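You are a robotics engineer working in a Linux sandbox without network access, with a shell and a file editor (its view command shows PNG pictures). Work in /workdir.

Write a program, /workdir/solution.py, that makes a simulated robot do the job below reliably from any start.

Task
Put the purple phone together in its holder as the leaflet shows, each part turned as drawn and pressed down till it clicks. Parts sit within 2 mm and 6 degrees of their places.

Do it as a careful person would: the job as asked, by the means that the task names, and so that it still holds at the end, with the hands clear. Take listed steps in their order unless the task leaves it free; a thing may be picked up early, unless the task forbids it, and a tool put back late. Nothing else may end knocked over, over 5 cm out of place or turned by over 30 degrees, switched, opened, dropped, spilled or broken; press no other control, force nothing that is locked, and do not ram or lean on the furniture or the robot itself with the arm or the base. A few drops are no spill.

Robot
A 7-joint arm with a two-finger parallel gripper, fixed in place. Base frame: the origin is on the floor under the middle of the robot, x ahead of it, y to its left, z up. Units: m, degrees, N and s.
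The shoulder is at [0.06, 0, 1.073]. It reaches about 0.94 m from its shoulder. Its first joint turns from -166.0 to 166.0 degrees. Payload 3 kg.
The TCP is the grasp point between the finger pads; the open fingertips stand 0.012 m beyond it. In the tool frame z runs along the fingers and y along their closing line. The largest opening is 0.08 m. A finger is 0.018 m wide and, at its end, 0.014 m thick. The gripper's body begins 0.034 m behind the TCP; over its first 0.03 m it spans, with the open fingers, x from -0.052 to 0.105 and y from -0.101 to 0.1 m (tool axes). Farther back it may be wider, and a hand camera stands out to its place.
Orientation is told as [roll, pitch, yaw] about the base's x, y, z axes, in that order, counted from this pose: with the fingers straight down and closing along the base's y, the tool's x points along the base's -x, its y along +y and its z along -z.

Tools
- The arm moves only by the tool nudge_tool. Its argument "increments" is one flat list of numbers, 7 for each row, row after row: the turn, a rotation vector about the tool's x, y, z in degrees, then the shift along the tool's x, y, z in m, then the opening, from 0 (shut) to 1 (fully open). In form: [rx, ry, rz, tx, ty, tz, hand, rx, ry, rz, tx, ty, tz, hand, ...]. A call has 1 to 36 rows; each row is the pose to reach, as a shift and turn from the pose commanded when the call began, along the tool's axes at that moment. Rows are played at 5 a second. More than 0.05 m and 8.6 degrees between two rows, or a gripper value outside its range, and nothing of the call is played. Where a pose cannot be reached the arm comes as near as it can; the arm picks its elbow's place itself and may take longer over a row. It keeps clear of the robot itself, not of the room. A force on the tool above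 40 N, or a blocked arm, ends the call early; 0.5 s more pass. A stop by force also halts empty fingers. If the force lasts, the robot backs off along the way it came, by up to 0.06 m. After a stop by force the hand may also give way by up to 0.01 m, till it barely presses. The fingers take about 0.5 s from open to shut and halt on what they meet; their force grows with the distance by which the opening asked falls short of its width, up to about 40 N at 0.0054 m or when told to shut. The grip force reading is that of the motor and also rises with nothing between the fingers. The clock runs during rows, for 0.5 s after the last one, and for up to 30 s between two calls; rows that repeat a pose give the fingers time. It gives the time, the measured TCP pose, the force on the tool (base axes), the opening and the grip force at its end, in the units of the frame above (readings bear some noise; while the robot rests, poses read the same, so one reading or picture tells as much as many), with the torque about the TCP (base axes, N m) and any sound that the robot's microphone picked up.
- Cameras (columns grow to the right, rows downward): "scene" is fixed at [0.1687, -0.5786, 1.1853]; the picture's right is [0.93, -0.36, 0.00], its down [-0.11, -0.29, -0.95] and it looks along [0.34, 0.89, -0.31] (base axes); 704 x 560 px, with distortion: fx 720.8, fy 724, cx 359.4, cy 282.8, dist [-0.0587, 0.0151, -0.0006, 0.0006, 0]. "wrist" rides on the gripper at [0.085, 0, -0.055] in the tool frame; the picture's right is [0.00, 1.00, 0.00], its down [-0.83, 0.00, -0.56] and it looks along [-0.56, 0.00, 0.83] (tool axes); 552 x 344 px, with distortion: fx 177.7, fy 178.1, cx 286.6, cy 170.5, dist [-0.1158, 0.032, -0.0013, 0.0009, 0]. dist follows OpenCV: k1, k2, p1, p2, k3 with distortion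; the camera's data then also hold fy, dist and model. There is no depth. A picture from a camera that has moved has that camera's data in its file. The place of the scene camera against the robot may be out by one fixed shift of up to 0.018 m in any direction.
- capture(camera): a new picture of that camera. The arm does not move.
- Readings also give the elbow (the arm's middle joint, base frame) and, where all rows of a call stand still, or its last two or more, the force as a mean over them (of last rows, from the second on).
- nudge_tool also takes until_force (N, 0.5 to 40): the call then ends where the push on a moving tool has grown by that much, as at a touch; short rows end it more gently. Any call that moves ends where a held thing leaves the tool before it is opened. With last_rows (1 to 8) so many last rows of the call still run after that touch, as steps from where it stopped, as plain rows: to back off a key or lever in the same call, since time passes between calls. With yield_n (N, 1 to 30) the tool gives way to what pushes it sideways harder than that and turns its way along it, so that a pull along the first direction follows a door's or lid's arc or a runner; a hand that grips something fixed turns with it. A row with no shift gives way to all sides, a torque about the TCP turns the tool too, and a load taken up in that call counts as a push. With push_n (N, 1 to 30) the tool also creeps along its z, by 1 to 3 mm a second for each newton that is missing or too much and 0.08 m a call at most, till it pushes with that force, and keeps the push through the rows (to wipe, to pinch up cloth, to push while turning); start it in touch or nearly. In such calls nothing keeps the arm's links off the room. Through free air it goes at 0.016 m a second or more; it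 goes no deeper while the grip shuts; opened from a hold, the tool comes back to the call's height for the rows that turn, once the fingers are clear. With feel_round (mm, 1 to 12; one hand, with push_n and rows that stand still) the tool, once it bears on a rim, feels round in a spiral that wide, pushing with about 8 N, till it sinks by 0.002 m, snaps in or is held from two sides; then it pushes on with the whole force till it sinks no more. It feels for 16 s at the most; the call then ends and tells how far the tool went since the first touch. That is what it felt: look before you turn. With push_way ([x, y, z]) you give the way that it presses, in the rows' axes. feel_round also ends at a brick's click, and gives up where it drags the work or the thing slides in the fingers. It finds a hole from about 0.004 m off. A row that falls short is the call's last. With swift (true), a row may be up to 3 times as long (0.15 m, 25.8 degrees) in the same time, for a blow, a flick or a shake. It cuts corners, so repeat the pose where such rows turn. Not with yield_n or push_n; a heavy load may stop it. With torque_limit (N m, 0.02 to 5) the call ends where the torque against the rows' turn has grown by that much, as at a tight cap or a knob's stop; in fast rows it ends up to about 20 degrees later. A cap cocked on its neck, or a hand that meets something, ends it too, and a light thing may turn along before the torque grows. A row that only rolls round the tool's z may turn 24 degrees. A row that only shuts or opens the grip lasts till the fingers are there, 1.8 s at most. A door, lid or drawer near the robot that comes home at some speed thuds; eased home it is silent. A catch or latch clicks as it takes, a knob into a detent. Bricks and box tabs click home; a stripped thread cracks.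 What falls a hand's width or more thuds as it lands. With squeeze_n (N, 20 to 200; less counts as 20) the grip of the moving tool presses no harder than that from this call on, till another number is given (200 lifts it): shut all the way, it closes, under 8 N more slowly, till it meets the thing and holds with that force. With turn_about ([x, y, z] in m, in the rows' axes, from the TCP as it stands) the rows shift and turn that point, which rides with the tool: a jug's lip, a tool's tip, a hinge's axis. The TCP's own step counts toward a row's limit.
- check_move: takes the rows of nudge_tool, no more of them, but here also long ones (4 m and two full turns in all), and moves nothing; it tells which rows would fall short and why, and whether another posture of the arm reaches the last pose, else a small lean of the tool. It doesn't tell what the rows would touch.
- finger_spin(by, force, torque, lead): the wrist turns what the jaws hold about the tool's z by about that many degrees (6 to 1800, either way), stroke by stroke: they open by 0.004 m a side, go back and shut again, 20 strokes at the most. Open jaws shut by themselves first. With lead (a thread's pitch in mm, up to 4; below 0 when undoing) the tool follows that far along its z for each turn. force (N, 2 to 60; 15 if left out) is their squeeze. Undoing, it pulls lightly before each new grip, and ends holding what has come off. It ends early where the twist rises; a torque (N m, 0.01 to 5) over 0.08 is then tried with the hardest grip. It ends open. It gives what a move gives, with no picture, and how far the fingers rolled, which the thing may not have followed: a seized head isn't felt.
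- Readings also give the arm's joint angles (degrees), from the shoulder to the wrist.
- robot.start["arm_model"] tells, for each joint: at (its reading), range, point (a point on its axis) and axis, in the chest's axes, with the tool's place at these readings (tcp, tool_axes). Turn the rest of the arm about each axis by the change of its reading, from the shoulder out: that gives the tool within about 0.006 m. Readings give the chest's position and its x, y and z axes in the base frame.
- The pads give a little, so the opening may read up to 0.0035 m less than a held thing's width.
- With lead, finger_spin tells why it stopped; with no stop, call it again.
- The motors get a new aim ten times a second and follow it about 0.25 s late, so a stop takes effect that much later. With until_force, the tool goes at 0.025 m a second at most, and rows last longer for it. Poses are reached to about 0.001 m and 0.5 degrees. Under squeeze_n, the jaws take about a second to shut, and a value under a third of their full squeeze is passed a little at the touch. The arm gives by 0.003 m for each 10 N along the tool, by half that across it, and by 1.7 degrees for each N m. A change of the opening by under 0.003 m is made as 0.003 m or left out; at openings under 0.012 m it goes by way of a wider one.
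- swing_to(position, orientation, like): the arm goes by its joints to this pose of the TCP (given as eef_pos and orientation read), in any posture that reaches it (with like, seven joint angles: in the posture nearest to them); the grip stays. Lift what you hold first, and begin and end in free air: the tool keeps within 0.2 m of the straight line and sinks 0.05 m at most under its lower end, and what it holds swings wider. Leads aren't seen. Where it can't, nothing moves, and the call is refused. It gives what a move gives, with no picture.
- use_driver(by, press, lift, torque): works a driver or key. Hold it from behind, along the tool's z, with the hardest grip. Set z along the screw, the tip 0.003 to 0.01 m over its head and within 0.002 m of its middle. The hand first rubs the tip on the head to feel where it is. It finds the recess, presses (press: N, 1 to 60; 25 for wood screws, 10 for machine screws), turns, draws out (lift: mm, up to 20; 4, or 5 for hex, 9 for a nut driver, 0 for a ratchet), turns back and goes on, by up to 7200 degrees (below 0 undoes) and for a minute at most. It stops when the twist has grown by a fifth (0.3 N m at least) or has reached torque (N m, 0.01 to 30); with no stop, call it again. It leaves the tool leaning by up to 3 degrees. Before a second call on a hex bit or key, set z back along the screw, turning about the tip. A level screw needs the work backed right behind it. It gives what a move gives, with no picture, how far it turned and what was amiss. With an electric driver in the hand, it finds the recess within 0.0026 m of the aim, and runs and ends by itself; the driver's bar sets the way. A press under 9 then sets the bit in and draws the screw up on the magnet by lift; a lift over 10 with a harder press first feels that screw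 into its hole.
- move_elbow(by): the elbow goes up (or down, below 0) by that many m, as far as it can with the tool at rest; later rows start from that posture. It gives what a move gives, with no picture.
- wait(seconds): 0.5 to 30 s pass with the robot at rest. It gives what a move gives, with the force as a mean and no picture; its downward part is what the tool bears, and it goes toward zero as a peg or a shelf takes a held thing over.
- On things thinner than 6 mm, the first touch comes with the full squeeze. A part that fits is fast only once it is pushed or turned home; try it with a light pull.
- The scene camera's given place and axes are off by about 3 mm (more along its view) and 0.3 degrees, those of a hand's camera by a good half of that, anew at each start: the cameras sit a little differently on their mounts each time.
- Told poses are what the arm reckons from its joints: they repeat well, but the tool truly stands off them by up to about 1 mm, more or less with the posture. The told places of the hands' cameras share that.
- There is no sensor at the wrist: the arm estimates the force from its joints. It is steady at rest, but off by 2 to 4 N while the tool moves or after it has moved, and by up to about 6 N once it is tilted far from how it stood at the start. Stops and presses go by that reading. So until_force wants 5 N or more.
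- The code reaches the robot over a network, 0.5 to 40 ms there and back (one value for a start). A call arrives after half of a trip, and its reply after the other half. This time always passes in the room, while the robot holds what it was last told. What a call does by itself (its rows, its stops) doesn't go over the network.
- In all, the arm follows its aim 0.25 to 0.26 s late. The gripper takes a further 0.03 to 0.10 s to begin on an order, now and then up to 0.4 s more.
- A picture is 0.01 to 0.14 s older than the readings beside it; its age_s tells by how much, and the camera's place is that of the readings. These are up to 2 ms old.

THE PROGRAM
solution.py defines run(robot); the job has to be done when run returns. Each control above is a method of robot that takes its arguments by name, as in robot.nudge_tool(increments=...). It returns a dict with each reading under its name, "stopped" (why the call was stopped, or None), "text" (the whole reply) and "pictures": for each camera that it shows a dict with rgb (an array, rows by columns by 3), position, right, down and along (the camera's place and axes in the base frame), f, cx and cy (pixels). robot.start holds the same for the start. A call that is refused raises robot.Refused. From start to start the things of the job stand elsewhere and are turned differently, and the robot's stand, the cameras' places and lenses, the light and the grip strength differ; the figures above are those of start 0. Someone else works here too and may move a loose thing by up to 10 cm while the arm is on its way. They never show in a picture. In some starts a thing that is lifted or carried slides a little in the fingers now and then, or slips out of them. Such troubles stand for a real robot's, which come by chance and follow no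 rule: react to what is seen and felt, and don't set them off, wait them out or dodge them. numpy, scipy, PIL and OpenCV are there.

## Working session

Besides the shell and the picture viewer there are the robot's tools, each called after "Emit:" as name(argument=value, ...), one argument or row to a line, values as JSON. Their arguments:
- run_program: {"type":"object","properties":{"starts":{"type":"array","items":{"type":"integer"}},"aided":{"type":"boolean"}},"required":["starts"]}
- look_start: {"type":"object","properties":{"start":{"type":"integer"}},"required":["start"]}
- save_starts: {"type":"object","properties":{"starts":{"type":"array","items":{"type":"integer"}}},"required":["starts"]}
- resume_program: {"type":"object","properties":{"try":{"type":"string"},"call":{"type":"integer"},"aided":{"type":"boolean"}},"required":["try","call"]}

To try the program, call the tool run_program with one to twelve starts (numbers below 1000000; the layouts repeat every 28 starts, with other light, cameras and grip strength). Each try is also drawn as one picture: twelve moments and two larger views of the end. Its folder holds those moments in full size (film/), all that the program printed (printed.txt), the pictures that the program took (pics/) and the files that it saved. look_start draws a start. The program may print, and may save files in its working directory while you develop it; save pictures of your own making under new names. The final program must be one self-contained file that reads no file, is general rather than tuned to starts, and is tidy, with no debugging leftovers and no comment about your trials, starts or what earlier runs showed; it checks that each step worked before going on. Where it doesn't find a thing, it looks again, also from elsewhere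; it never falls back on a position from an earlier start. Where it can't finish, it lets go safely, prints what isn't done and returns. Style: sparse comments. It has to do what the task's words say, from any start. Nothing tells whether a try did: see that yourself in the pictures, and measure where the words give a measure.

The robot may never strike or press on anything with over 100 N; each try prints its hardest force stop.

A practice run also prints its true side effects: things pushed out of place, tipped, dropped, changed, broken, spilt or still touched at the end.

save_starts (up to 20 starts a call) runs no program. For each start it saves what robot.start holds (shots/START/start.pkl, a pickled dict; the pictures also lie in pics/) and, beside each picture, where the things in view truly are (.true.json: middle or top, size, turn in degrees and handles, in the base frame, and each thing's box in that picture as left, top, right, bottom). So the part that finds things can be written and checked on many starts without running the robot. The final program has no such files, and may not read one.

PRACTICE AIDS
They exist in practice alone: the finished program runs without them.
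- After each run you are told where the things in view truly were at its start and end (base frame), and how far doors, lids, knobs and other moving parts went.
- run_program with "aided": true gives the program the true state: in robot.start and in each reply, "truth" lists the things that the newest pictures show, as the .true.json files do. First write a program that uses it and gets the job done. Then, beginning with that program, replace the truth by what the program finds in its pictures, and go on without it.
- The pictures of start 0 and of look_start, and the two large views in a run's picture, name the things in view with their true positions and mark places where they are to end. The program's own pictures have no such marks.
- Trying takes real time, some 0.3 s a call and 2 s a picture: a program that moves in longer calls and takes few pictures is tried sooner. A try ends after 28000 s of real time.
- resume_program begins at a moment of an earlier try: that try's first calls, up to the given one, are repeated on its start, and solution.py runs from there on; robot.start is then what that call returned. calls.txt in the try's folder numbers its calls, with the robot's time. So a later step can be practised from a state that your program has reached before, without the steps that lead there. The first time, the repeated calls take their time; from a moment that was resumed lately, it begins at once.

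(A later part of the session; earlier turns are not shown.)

View /workdir/tmp/a.png

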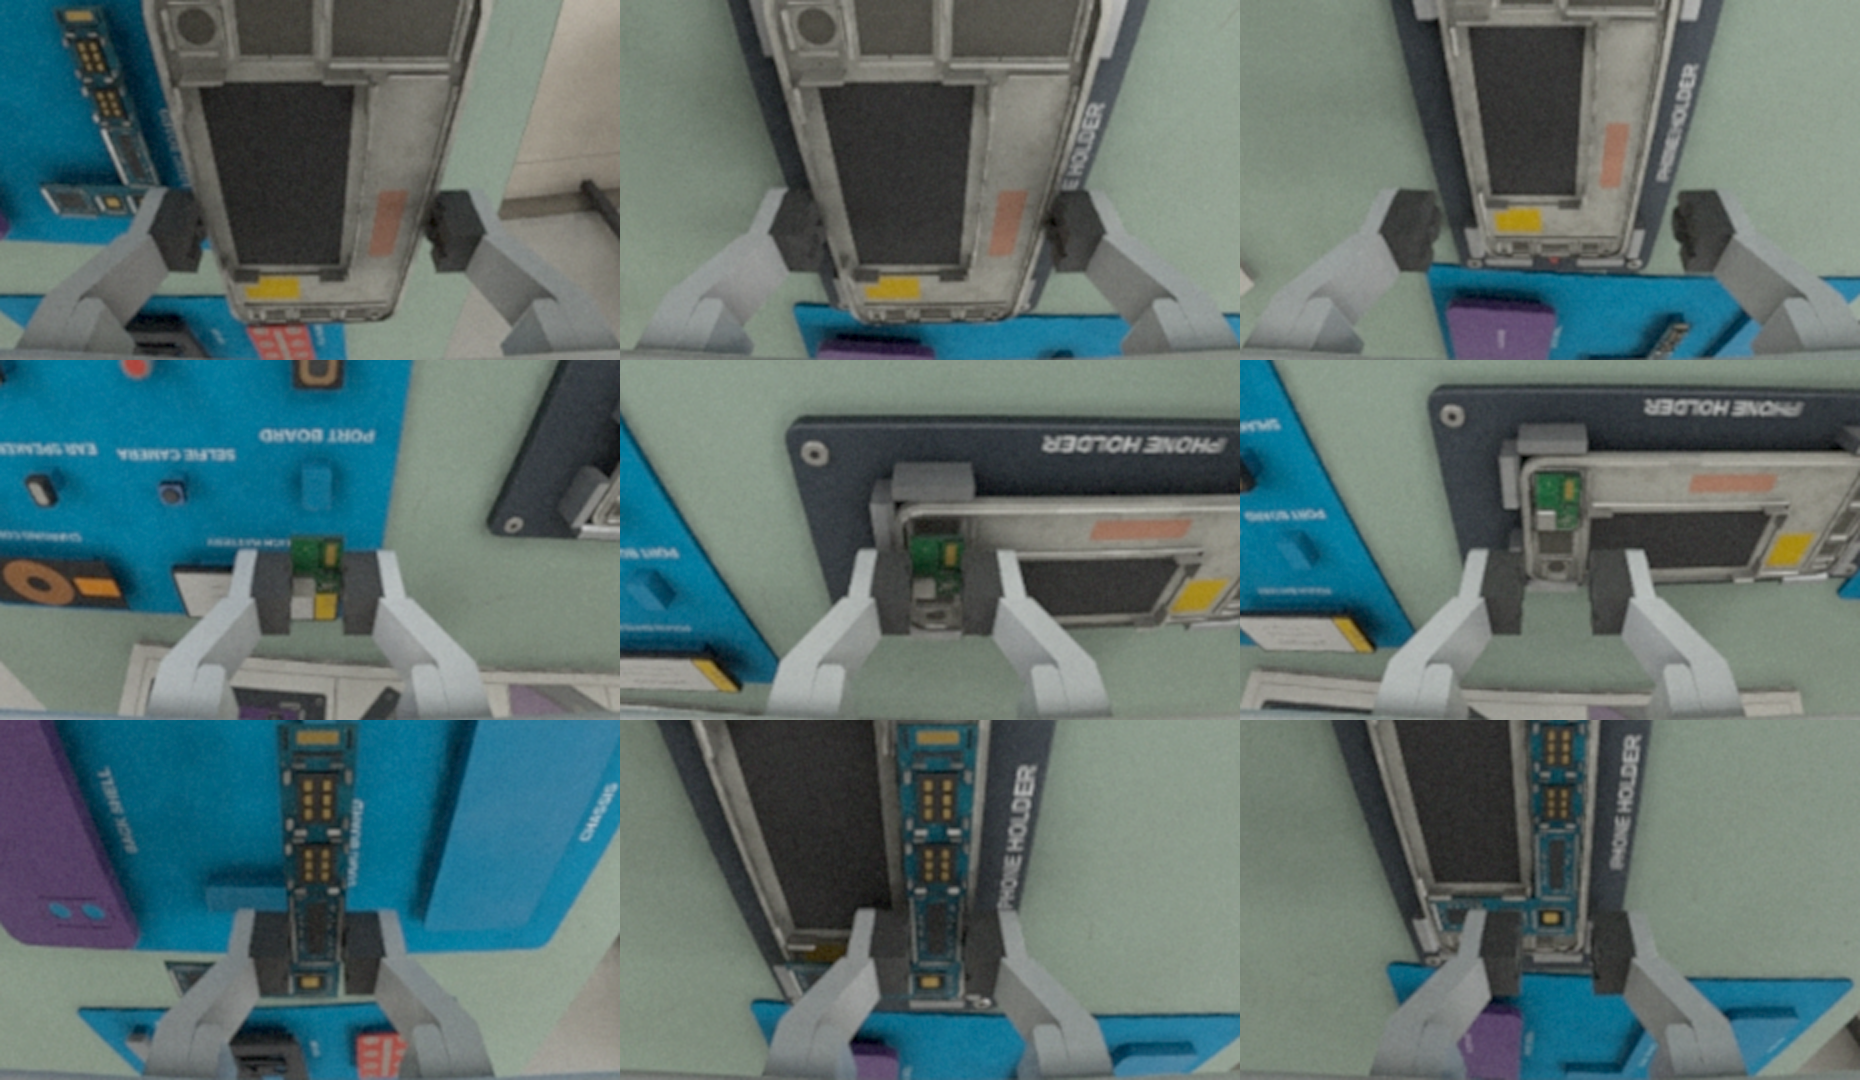

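```bash
cd /workdir && ls && cat geom.py && cat arm1.py && cat ex7.py
```

```text
arm0.py
arm1.py
ba.pkl
ba.py
engine.py
ex1.py
ex2.py
ex3.py
ex4.py
ex5.py
ex6.py
ex7.py
geom.py
lib0.py
models0.py
mos.py
pics
refine.py
refine2.py
runs
shots
solution.py
start0
sweep.py
tmp
vis.py
import cv2
import numpy as np
from scipy.spatial.transform import Rotation


def frame(x=0.0, y=0.0, z=0.0, yaw=0.0):
    return twist([x, y, z, 0, 0, yaw])


def twist(v):
    T = np.eye(4)
    T[:3, :3] = Rotation.from_rotvec(v[3:6], degrees=True).as_matrix()
    T[:3, 3] = v[:3]
    return T


def untwist(T):
    return np.r_[T[:3, 3], Rotation.from_matrix(T[:3, :3]).as_rotvec(degrees=True)]


def inv(T):
    return np.linalg.inv(T)


def apply(T, points):
    return np.asarray(points, float) @ T[:3, :3].T + T[:3, 3]


def yaw_of(T):
    return np.degrees(np.arctan2(T[1, 0], T[0, 0]))


def wrap(angle, period=360.0):
    return (angle + period / 2) % period - period / 2
import pickle
np.set_printoptions(precision=2,suppress=True,linewidth=170)
FLIP=np.diag([-1.,1,-1,1])
def tool(x,y,z,yaw): return frame(x,y,z,yaw)@FLIP
def up(T,h): return frame(z=h)@T
class Arm:
    def __init__(s,robot):
        s.r=robot; s.take(robot.start); s.gap=min(80.,robot.start['gripper_width']*1000); s.C=s.T.copy(); s.pics=[]
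    def take(s,o):
        s.o=o; T=np.eye(4); T[:3,:3]=Rotation.from_euler('xyz',o['orientation'],degrees=True).as_matrix(); T[:3,3]=np.array(o['eef_pos'])*1000
        s.T=T@FLIP; s.width=o['gripper_width']*1000; s.f=np.array(o.get('mean force',o['force']))
        extra=[l for l in o['text'].split('\n') if l.split(':')[0] not in ('clock','eef_pos','orientation','force','mean force','ft_torque','gripper_width','grip_force','joint angles','elbow','chest position','chest axes') and not l.startswith(('joints allow','stopped in row'))]
        if extra: print('    >>',extra,[k for k in o if 'sound' in k or 'hear' in k])
        return o
    def play(s,Ts,free=True,**kw):
        rows=[untwist(inv(s.C)@T) for T in Ts]
        o=s.take(s.r.nudge_tool(increments=[float(x) for r in rows for x in (*r[3:6],*(r[:3]/1000),s.gap/80)],**kw))
        if o['stopped']:
            d=Ts[-1][:3,3]-s.C[:3,3]; k=np.clip((s.T[:3,3]-s.C[:3,3])@d/(d@d+1e-9),0,1); s.C=s.C@twist(rows[-1]*k)
        else:
            s.C=Ts[-1]
            e=untwist(inv(s.C)@s.T)
            if free: s.C=s.C@twist(e*(0.3 if np.abs(e).max()<1.5 else 1))
        return o
    def go(s,T,gap=None,step=35,hold=1,**kw):
        if gap is not None: s.gap=gap
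        while True:
            d=untwist(inv(s.C)@T)
            n=max(1,int(np.ceil(max(np.linalg.norm(d[:3])/step,np.linalg.norm(d[3:])/7.5))))
            m=min(n,36-hold); Ts=[s.C@twist(d*k/n) for k in range(1,m+1)]
            o=s.play(Ts+[Ts[-1]]*hold,**kw)
            if m==n or o['stopped']: return o
    def fine(s,T,tol=0.3,n=6,**kw):
        for i in range(n):
            s.go(T,hold=2,**kw)
            if np.abs(s.err(T)[:3]).max()<tol: break
    def err(s,T): return untwist(inv(T)@s.T)
    def grip(s,gap,**kw):
        s.gap=gap; return s.play([s.C],free=False,**kw)
    def shot(s,tag):
        c=s.r.capture(camera='wrist'); s.pics.append((tag,c['pictures']['wrist'],s.T.copy(),s.width)); pickle.dump(s.pics,open('pics.pkl','wb')); return c
H=frame(624.46,309.73,753.8,-90)
SMAT=frame(611.98,45.2,751,-85.5)
SM=dict(battery=(-54,108),coil=(54,108),port=(-81,46),selfie=(-27,46),ear=(27,46),headphone=(81,46),speaker=(-81,-4),coin=(-27,-4),wide=(27,-4),zoom=(81,-4),square=(-81,-56),long=(-27,-56),sim=(27,-56),memory=(81,-56),link=(-81,-108),antenna=(-27,-108),bezel=(27,-108))
REST={k:SMAT@frame(x,y,0,90 if k in('antenna','bezel') else 0) for k,(x,y) in SM.items()}
REST.update(chassis=frame(472.96,525.18,751,-95.43),board=frame(566.46,516.31,751,-95.4),shell=frame(661.84,507,751,-95.45))
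# seat x,y,z, height, grip x,y,yaw,width,tip
J=dict(chassis=(0,0,0,4, 0,0,180,66,-1.5),port=(57.5,-14.7,1.8,1.3, 0,0,90,15,0),board=(-4,0,1.8,1.3, -11,-21,180,16,0),
 headphone=(-61.5,15.75,1.8,4, 0,0,90,10,2.3),ear=(-61.5,0,1.8,4, 0,0,90,8,2.3),selfie=(-61.5,-16,1.8,4, 0,0,90,9,1.5),
 coin=(57.5,23.6,1.8,4, 0,0,90,9,2),speaker=(57.9,8.2,1.8,5, 0,0,90,15,2.5),
 square=(-43,17,3.1,2.1, 0,0,180,19,0.8),zoom=(-43,-3,3.1,4, 0,0,90,10,1.5),wide=(-43,-19,3.1,4, 0,0,90,12,1.5),
 memory=(30,-21,4.6,.7, 0,0,180,11,-0.2),sim=(11.5,-21,4.6,.7, 0,0,180,12,-0.2),long=(-15,-21,3.1,2.1, 0,0,180,12,0.8),link=(48.5,-21,3.3,2.3, 0,0,90,15,1),
 battery=(9,8.85,1.8,4, 0,0,180,37.6,1),antenna=(-61.5,0,1.8,5.7, 0,0,90,8,3),coil=(9,8.85,5.8,.9, 0,0,180,37.6,-0.2),shell=(0,0,4,4.8, 0,0,180,66,1),bezel=(-43,-11,8.8,2.1, 0,0,90,17,0.8))
def pick(a,k,T=None,squeeze=20):
    sx,sy,sz,h,gx,gy,yaw,w,tip=J[k]; G=tool(gx,gy,tip+12,yaw); T=(REST[k] if T is None else T)@G
    a.go(up(a.C,max(0,800-a.C[2,3]))); a.go(up(T,35),gap=min(80,w+8)); a.fine(T,step=10)
    a.grip(0,squeeze_n=squeeze); a.play([a.C]*3,free=False); G=inv(REST[k])@a.T
    print(k,'gripped',a.width,a.o['grip_force'],a.err(T),a.f)
    a.go(up(T,35),step=10); print('  lifted',a.width,a.o['stopped'],a.o['joint angles']); a.shot(k+' lifted')
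def push(a,T,top=20,dz=1.5):
    f0=a.f0
    for i in range(14):
        f=a.f-f0; print('   z',round(a.T[2,3]-12-H[2,3],2),'xy',a.err(T)[:2],'f',f,'w',a.width)
        if f[2]>top or 'click' in a.o['text']: break
        a.play([frame(*(f[:2]*0.08+f[2]*0*f[:2]),-dz)@a.C]*3,free=False)
def place(a,k,top=20):
    sx,sy,sz,h,gx,gy,yaw,w,tip=J[k]; T=H@frame(sx,sy,sz)@tool(gx,gy,tip+12,yaw)
    a.go(up(T,35)); a.fine(up(T,7),step=10); a.f0=a.f; a.shot(k+' hover')
    a.go(up(T,-2),step=0.6,until_force=5,free=False); print(k,'touch',a.err(T),a.o['stopped'] and 'stop','seat tip z',sz+tip)
    push(a,T,top)
    a.go(up(T,a.T[2,3]-T[2,3]+0.0),free=False,hold=0)
    a.grip(min(80,a.width+5)); a.go(up(T,30),step=10); a.shot(k+' placed')
def press(a,x,y,yaw,z,top=20):
    T=H@tool(x,y,z+12,yaw); a.go(up(T,20),gap=0); a.fine(up(T,4),step=10); a.f0=a.f
    a.go(up(T,-2),step=0.6,until_force=5,free=False); print('press',x,y,z)
    push(a,T,top); a.go(up(T,30),step=10,free=False); a.shot('pressed')
def run(robot):
    a=Arm(robot)
    for k in ('chassis','port','board'):
        pick(a,k); place(a,k,top=25 if k=='chassis' else 12)
```

```bash
cd /workdir && cat engine.py && cat models0.py
```

```text
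from geom import *


class View:
    """One picture with its lens and the camera's told pose."""

    rays_of = {}

    def __init__(self, picture):
        self.rgb = picture["rgb"].astype(np.float32)
        self.size = np.array(self.rgb.shape[1::-1])
        u, _, vt = np.linalg.svd(np.array([picture[k] for k in ("right", "down", "along")], float).T)
        self.told = np.eye(4)
        self.told[:3, :3] = u @ vt
        self.told[:3, 3] = np.array(picture["position"]) * 1000
        self.pose = self.told
        self.focal = np.array([picture["f"], picture.get("fy", picture["f"])], float)
        self.centre = np.array([picture["cx"], picture["cy"]], float)
        self.dist = np.array(picture.get("dist", np.zeros(5)), float)
        self.clear = np.ones(self.rgb.shape[:2], np.float32)

    @property
    def rays(self):
        key = (*self.focal, *self.centre, *self.dist)
        if key not in self.rays_of:
            grid = np.stack(np.meshgrid(*map(np.arange, self.size)), -1).astype(float)
            K = np.array([[self.focal[0], 0, self.centre[0]], [0, self.focal[1], self.centre[1]], [0, 0, 1]])
            flat = cv2.undistortPointsIter(grid.reshape(-1, 1, 2), K, self.dist, None, None, (3, 60, 1e-7))
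            self.rays_of[key] = np.dstack([flat.reshape(grid.shape), np.ones(grid.shape[:2])]).astype(np.float32)
        return self.rays_of[key]

    def pixels(self, points):
        """Pixels of points given in the camera's frame."""
        depth = np.maximum(points[..., 2], 1.0)
        x, y = (np.clip(points[..., i] / depth, -3, 3) for i in (0, 1))
        k1, k2, p1, p2, k3 = self.dist
        r2 = x * x + y * y
        gain = 1 + r2 * (k1 + r2 * (k2 + r2 * k3))
        bent = [x * gain + 2 * p1 * x * y + p2 * (r2 + 2 * x * x), y * gain + p1 * (r2 + 2 * y * y) + 2 * p2 * x * y]
        return np.stack(bent, -1) * self.focal + self.centre

    def box(self, seen, layer, margin):
        """Pixel bounds of a layer of a model whose pose in the camera's frame is `seen`."""
        x, y, w, h, _, z0, z1 = layer[:7]
        corners = [(x + i * w / 2, y + j * h / 2, z) for i in (-1, 0, 1) for j in (-1, 0, 1) for z in (z0, z1)]
        uv = self.pixels(apply(seen, corners))
        return np.r_[np.clip(uv.min(0) - margin, 0, self.size), np.clip(uv.max(0) + margin + 1, 0, self.size)].astype(int)


def outline_distance(px, py, layer):
    x, y, w, h, r = layer[:5]
    qx, qy = np.abs(px - x) - (w / 2 - r), np.abs(py - y) - (h / 2 - r)
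    return np.hypot(np.maximum(qx, 0), np.maximum(qy, 0)) + np.minimum(np.maximum(qx, qy), 0) - r


def coverage(distance):
    slope = np.hypot(*np.gradient(distance))
    return np.clip(0.5 - distance / (slope + 1e-6), 0, 1)


def faces(view, seen, model, roi):
    """Yields (colour name, pixel slices within roi, coverage) for each face, back to front."""
    back = inv(seen)
    eye = back[:3, 3].astype(np.float32)
    rays = view.rays[roi[1]:roi[3], roi[0]:roi[2]] @ back[:3, :3].T.astype(np.float32)
    fall = np.maximum(-rays[..., 2], 0.02)
    sx, sy = rays[..., 0] / fall, rays[..., 1] / fall
    for layer in model:
        z0, z1, colour = layer[5:]
        u0, v0, u1, v1 = np.clip(view.box(seen, layer, 2), np.tile(roi[:2], 2), np.tile(roi[2:], 2)) - np.tile(roi[:2], 2)
        if u1 - u0 < 2 or v1 - v0 < 2:
            continue
        at = np.s_[v0:v1, u0:u1]
        cuts = [outline_distance(eye[0] + sx[at] * (eye[2] - z), eye[1] + sy[at] * (eye[2] - z), layer)
                for z in np.linspace(z1, z0, 1 + min(int(np.ceil(z1 - z0)), 5), dtype=np.float32)]
        if z1 > z0:
            yield colour + " side", at, coverage(np.min(cuts, 0))
        yield colour, at, coverage(cuts[0])


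def paint(view, seen, model, roi, colours):
    depth = len(next(iter(colours.values())))
    image = np.zeros((roi[3] - roi[1], roi[2] - roi[0], depth), np.float32)
    for name, at, alpha in faces(view, seen, model, roi):
        image[at] += alpha[..., None] * (colours[name] - image[at])
    return image


def blur(image, sigma):
    return cv2.GaussianBlur(image, (0, 0), sigma).reshape(image.shape) if sigma else image


class Match:
    """Compares a model with one view by their edges; the faces' colours are taken from the view."""

    SOFTNESS = 0.9

    def __init__(self, view, model, seen, scale, clear=None):
        self.view, self.model, self.scale = view, model, scale
        boxes = np.array([view.box(seen, layer, 8 + 3 * scale) for layer in model])
        self.roi = roi = np.r_[boxes[:, :2].min(0), boxes[:, 2:].max(0)]
        self.usable = (roi[2:] - roi[:2]).min() > 8
        if not self.usable:
            return
        at = np.s_[roi[1]:roi[3], roi[0]:roi[2]]
        self.clear = (view.clear if clear is None else clear)[at][..., None]
        self.spread = np.maximum(blur(self.clear, 2.5 + scale), 1e-3), np.maximum(blur(self.clear, scale), 1e-3)
        self.data = self.edges(view.rgb[at])
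        self.names = sorted({layer[7] + side for layer in model for side in ("", " side")[:1 + (layer[6] > layer[5])]})

    def edges(self, image):
        image = image * self.clear
        return (blur(image, self.scale) / self.spread[1] - blur(image, 2.5 + self.scale) / self.spread[0]) * self.clear

    def draw(self, seen, colours):
        return self.edges(blur(paint(self.view, seen, self.model, self.roi, colours), self.SOFTNESS))

    def compare(self, seen):
        """Solves the colours; returns the weighted residual."""
        basis = self.draw(seen, dict(zip(self.names, np.eye(len(self.names), dtype=np.float32))))
        self.band = np.abs(basis).max(2) > 0.01
        self.basis, data = basis[self.band], self.data[self.band]
        self.weight = np.ones((len(data), 1), np.float32)
        for _ in range(2):
            A = self.basis * self.weight
            colours = np.linalg.solve(A.T @ A + 0.02 * np.eye(len(self.names)), A.T @ (data * self.weight))
            self.drawn = self.basis @ colours
            miss = np.linalg.norm(data - self.drawn, axis=1, keepdims=True)
            self.noise = max(np.median(miss), 1.0) if len(miss) else 1.0
            self.weight = (1 + (miss / (2.5 * self.noise)) ** 2) ** -0.5
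        self.colours = dict(zip(self.names, colours.astype(np.float32)))
        self.score = 1 - ((data - self.drawn) ** 2).sum() / ((data ** 2).sum() + 1e-6)
        return ((data - self.drawn) * self.weight / self.noise).ravel()

    def change(self, seen, model=None):
        """Weighted change of the drawing for a nearby pose, less what other colours would explain."""
        step = (self.draw(seen, self.colours)[self.band] - self.drawn) * self.weight
        A = self.basis * self.weight
        step -= A @ np.linalg.solve(A.T @ A + 0.02 * np.eye(A.shape[1]), A.T @ step)
        return (step / self.noise).ravel()


def fit(items, poses, spread, scales=(2.0, 0.7)):
    """Finds the parameters for which poses(parameters) lays each (view, model) of items onto its picture.

    `spread` is how far each parameter is expected to lie from zero. Returns the parameters and the matches.
    """
    spread = np.asarray(spread, float)
    free = np.flatnonzero(spread)
    values = np.zeros(len(spread))
    for scale in scales:
        matches = [Match(view, model, seen, scale) for (view, model), seen in zip(items, poses(values))]
        used = [i for i, match in enumerate(matches) if match.usable]
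        if not used:
            return values, []
        for _ in range(8):
            seen = poses(values)
            residual = np.concatenate([matches[i].compare(seen[i]) for i in used])
            moved = [poses(values + 0.05 * np.eye(len(values))[k]) for k in free]
            J = np.array([np.concatenate([matches[i].change(m[i]) for i in used]) for m in moved]).T / 0.05
            prior = (3 + 3 * scale) ** 2 / spread[free] ** 2
            step = np.linalg.solve(J.T @ J + np.diag(prior), J.T @ residual - prior * values[free])
            values[free] += step * min(1.0, (0.5 + scale) / np.abs(step).max())
            if np.abs(step).max() < 0.03 * scale:
                break
    return values, [matches[i] for i in used]
def slab(w,h,r,top,colour,x=0,y=0,foot=0): return (x,y,w,h,r,foot,top,colour)
def mark(x,y,w,h,z,colour,r=0.2): return (x,y,w,h,r,z,z,colour)
def disc(x,y,d,z,colour): return (x,y,d,d,d/2,z,z,colour)
def camera(w,c): return [slab(w,w,0.6,3.0,'black'),mark(0,0,w-.4,w-.4,3.0,c),slab(w*.8,w*.8,w*.4,4,'lens',foot=3.0),disc(0,0,w*.6,4,'glass')]
M=dict(
chassis=[slab(140,66,9,4,'silver'),mark(0,0,135,61,4,'floor',r=7),mark(-43,15.5,16,20,2,'yellow',r=.5),mark(9,8.5,72,33.5,2,'black'),mark(-6.2,-21.2,32,8,2.1,'pink',r=1),
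   mark(-61.5,15.7,9,8,2,'grey'),mark(-61.5,0,7,13,2,'grey'),mark(-61.5,-16,8,8,2,'grey'),disc(57.3,23,8,2,'grey'),mark(57.7,8,14,15,2,'grey'),mark(57.5,-15,14,25,2,'grey')],
board=[slab(22,58,.5,1.2,'teal',x=-39),slab(100,16,.5,1.2,'teal',y=-21),mark(-39,17,10.5,12.4,1.55,'chip'),mark(-39,-3,8,8,1.5,'black'),mark(-39,-19,10,10,1.5,'black'),mark(-39,-3,5.7,5.7,1.5,'gold'),mark(-39,-19,5.7,5.7,1.5,'gold'),
   mark(-11,-21,23.5,5.2,1.6,'chip'),slab(13,10,.3,2.75,'chip',x=15.5,y=-21.2,foot=1.2),slab(13,9,.3,2.75,'chip',x=34,y=-21.2,foot=1.2),mark(47.4,-21.2,2.6,8.2,1.75,'gold')],
port=[slab(15,26,.5,1.2,'green'),mark(-4,-6.3,2.8,8.2,1.75,'gold'),slab(7,9,.8,4.5,'steel',x=3.4,y=7,foot=1.2)],
selfie=camera(9,'blue'),wide=camera(12,'steel'),zoom=camera(10,'brass'),
ear=[slab(8,14,1.5,4,'black'),mark(0,0,4.7,10.8,4,'steel',r=2.2)],
headphone=[slab(10,9,1,4,'white'),mark(3.1,0,2.5,7,4,'orange')],
speaker=[slab(15,16,2,5,'black'),mark(0,0,10.2,12.4,5,'copper',r=3),mark(0,0,5.8,7.8,5,'chip',r=1.8)],
coin=[slab(9,9,4.5,4,'steel'),disc(0,0,6.6,4,'red')],
square=[slab(17,19,.6,2,'steel')],
long=[slab(30,12,.6,2,'steel')],
sim=[slab(15,12,.8,.9,'yellow'),mark(-4.8,0,3.4,9.6,.9,'navy')],
memory=[slab(15,11,.8,1,'red'),mark(-5,0,4,9.6,1,'white')],
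link=[slab(15,11,.5,2,'black'),mark(0,0,14.4,10.4,2,'steel'),mark(0,0,6,10.4,2,'orange')],
battery=[slab(76,38,1.5,4,'black'),mark(-32,0,10,35,4,'yellow',r=1),mark(5,0,62,35,4,'white',r=1)],
coil=[slab(75,37,.5,1,'black'),mark(-27,0,21,13,1,'orange'),disc(5,0,35,1,'copper'),disc(5,0,12.4,1,'black')],
antenna=[slab(8,2,.3,4.5,'leg',y=24.3),slab(8,2,.3,4.5,'leg',y=-24.3),slab(8,50.6,.6,5.5,'grey',foot=4.5)],
bezel=[slab(17,33,3.5,2,'steel'),mark(0,0,16,32,2,'black',r=3),disc(0,8,11.4,2,'ring'),disc(0,-8,11.4,2,'ring'),disc(0,8,9.2,2,'black'),disc(0,-8,9.2,2,'black')],
shell=[slab(140,66,9,5.2,'purple'),disc(-43,-4,9.6,5.0,'hole'),disc(-43,-19.5,9.6,5.0,'hole')],
holder=[slab(203,102.5,6,6,'slate')]+[l for i in(-1,1) for j in (-1,1) for l in (disc(93*i,43.2*j,8,6.3,'screw'),disc(93*i,43.2*j,3,6.3,'recess'))]+[slab(124,50,2,14,'pad',foot=6)]
   +[l for i in(-1,1) for j in (-1,1) for l in (slab(22,6,.3,17,'bracket',x=59*i,y=36.5*j,foot=6),slab(6,22,.3,17,'bracket',x=73.5*i,y=22*j,foot=6))],
)
SM=dict(battery=(-54,108),coil=(54,108),port=(-81,46),selfie=(-27,46),ear=(27,46),headphone=(81,46),speaker=(-81,-4),coin=(-27,-4),wide=(27,-4),zoom=(81,-4),square=(-81,-56),long=(-27,-56),sim=(27,-56),memory=(81,-56),link=(-81,-108),antenna=(-27,-108),bezel=(27,-108))
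```

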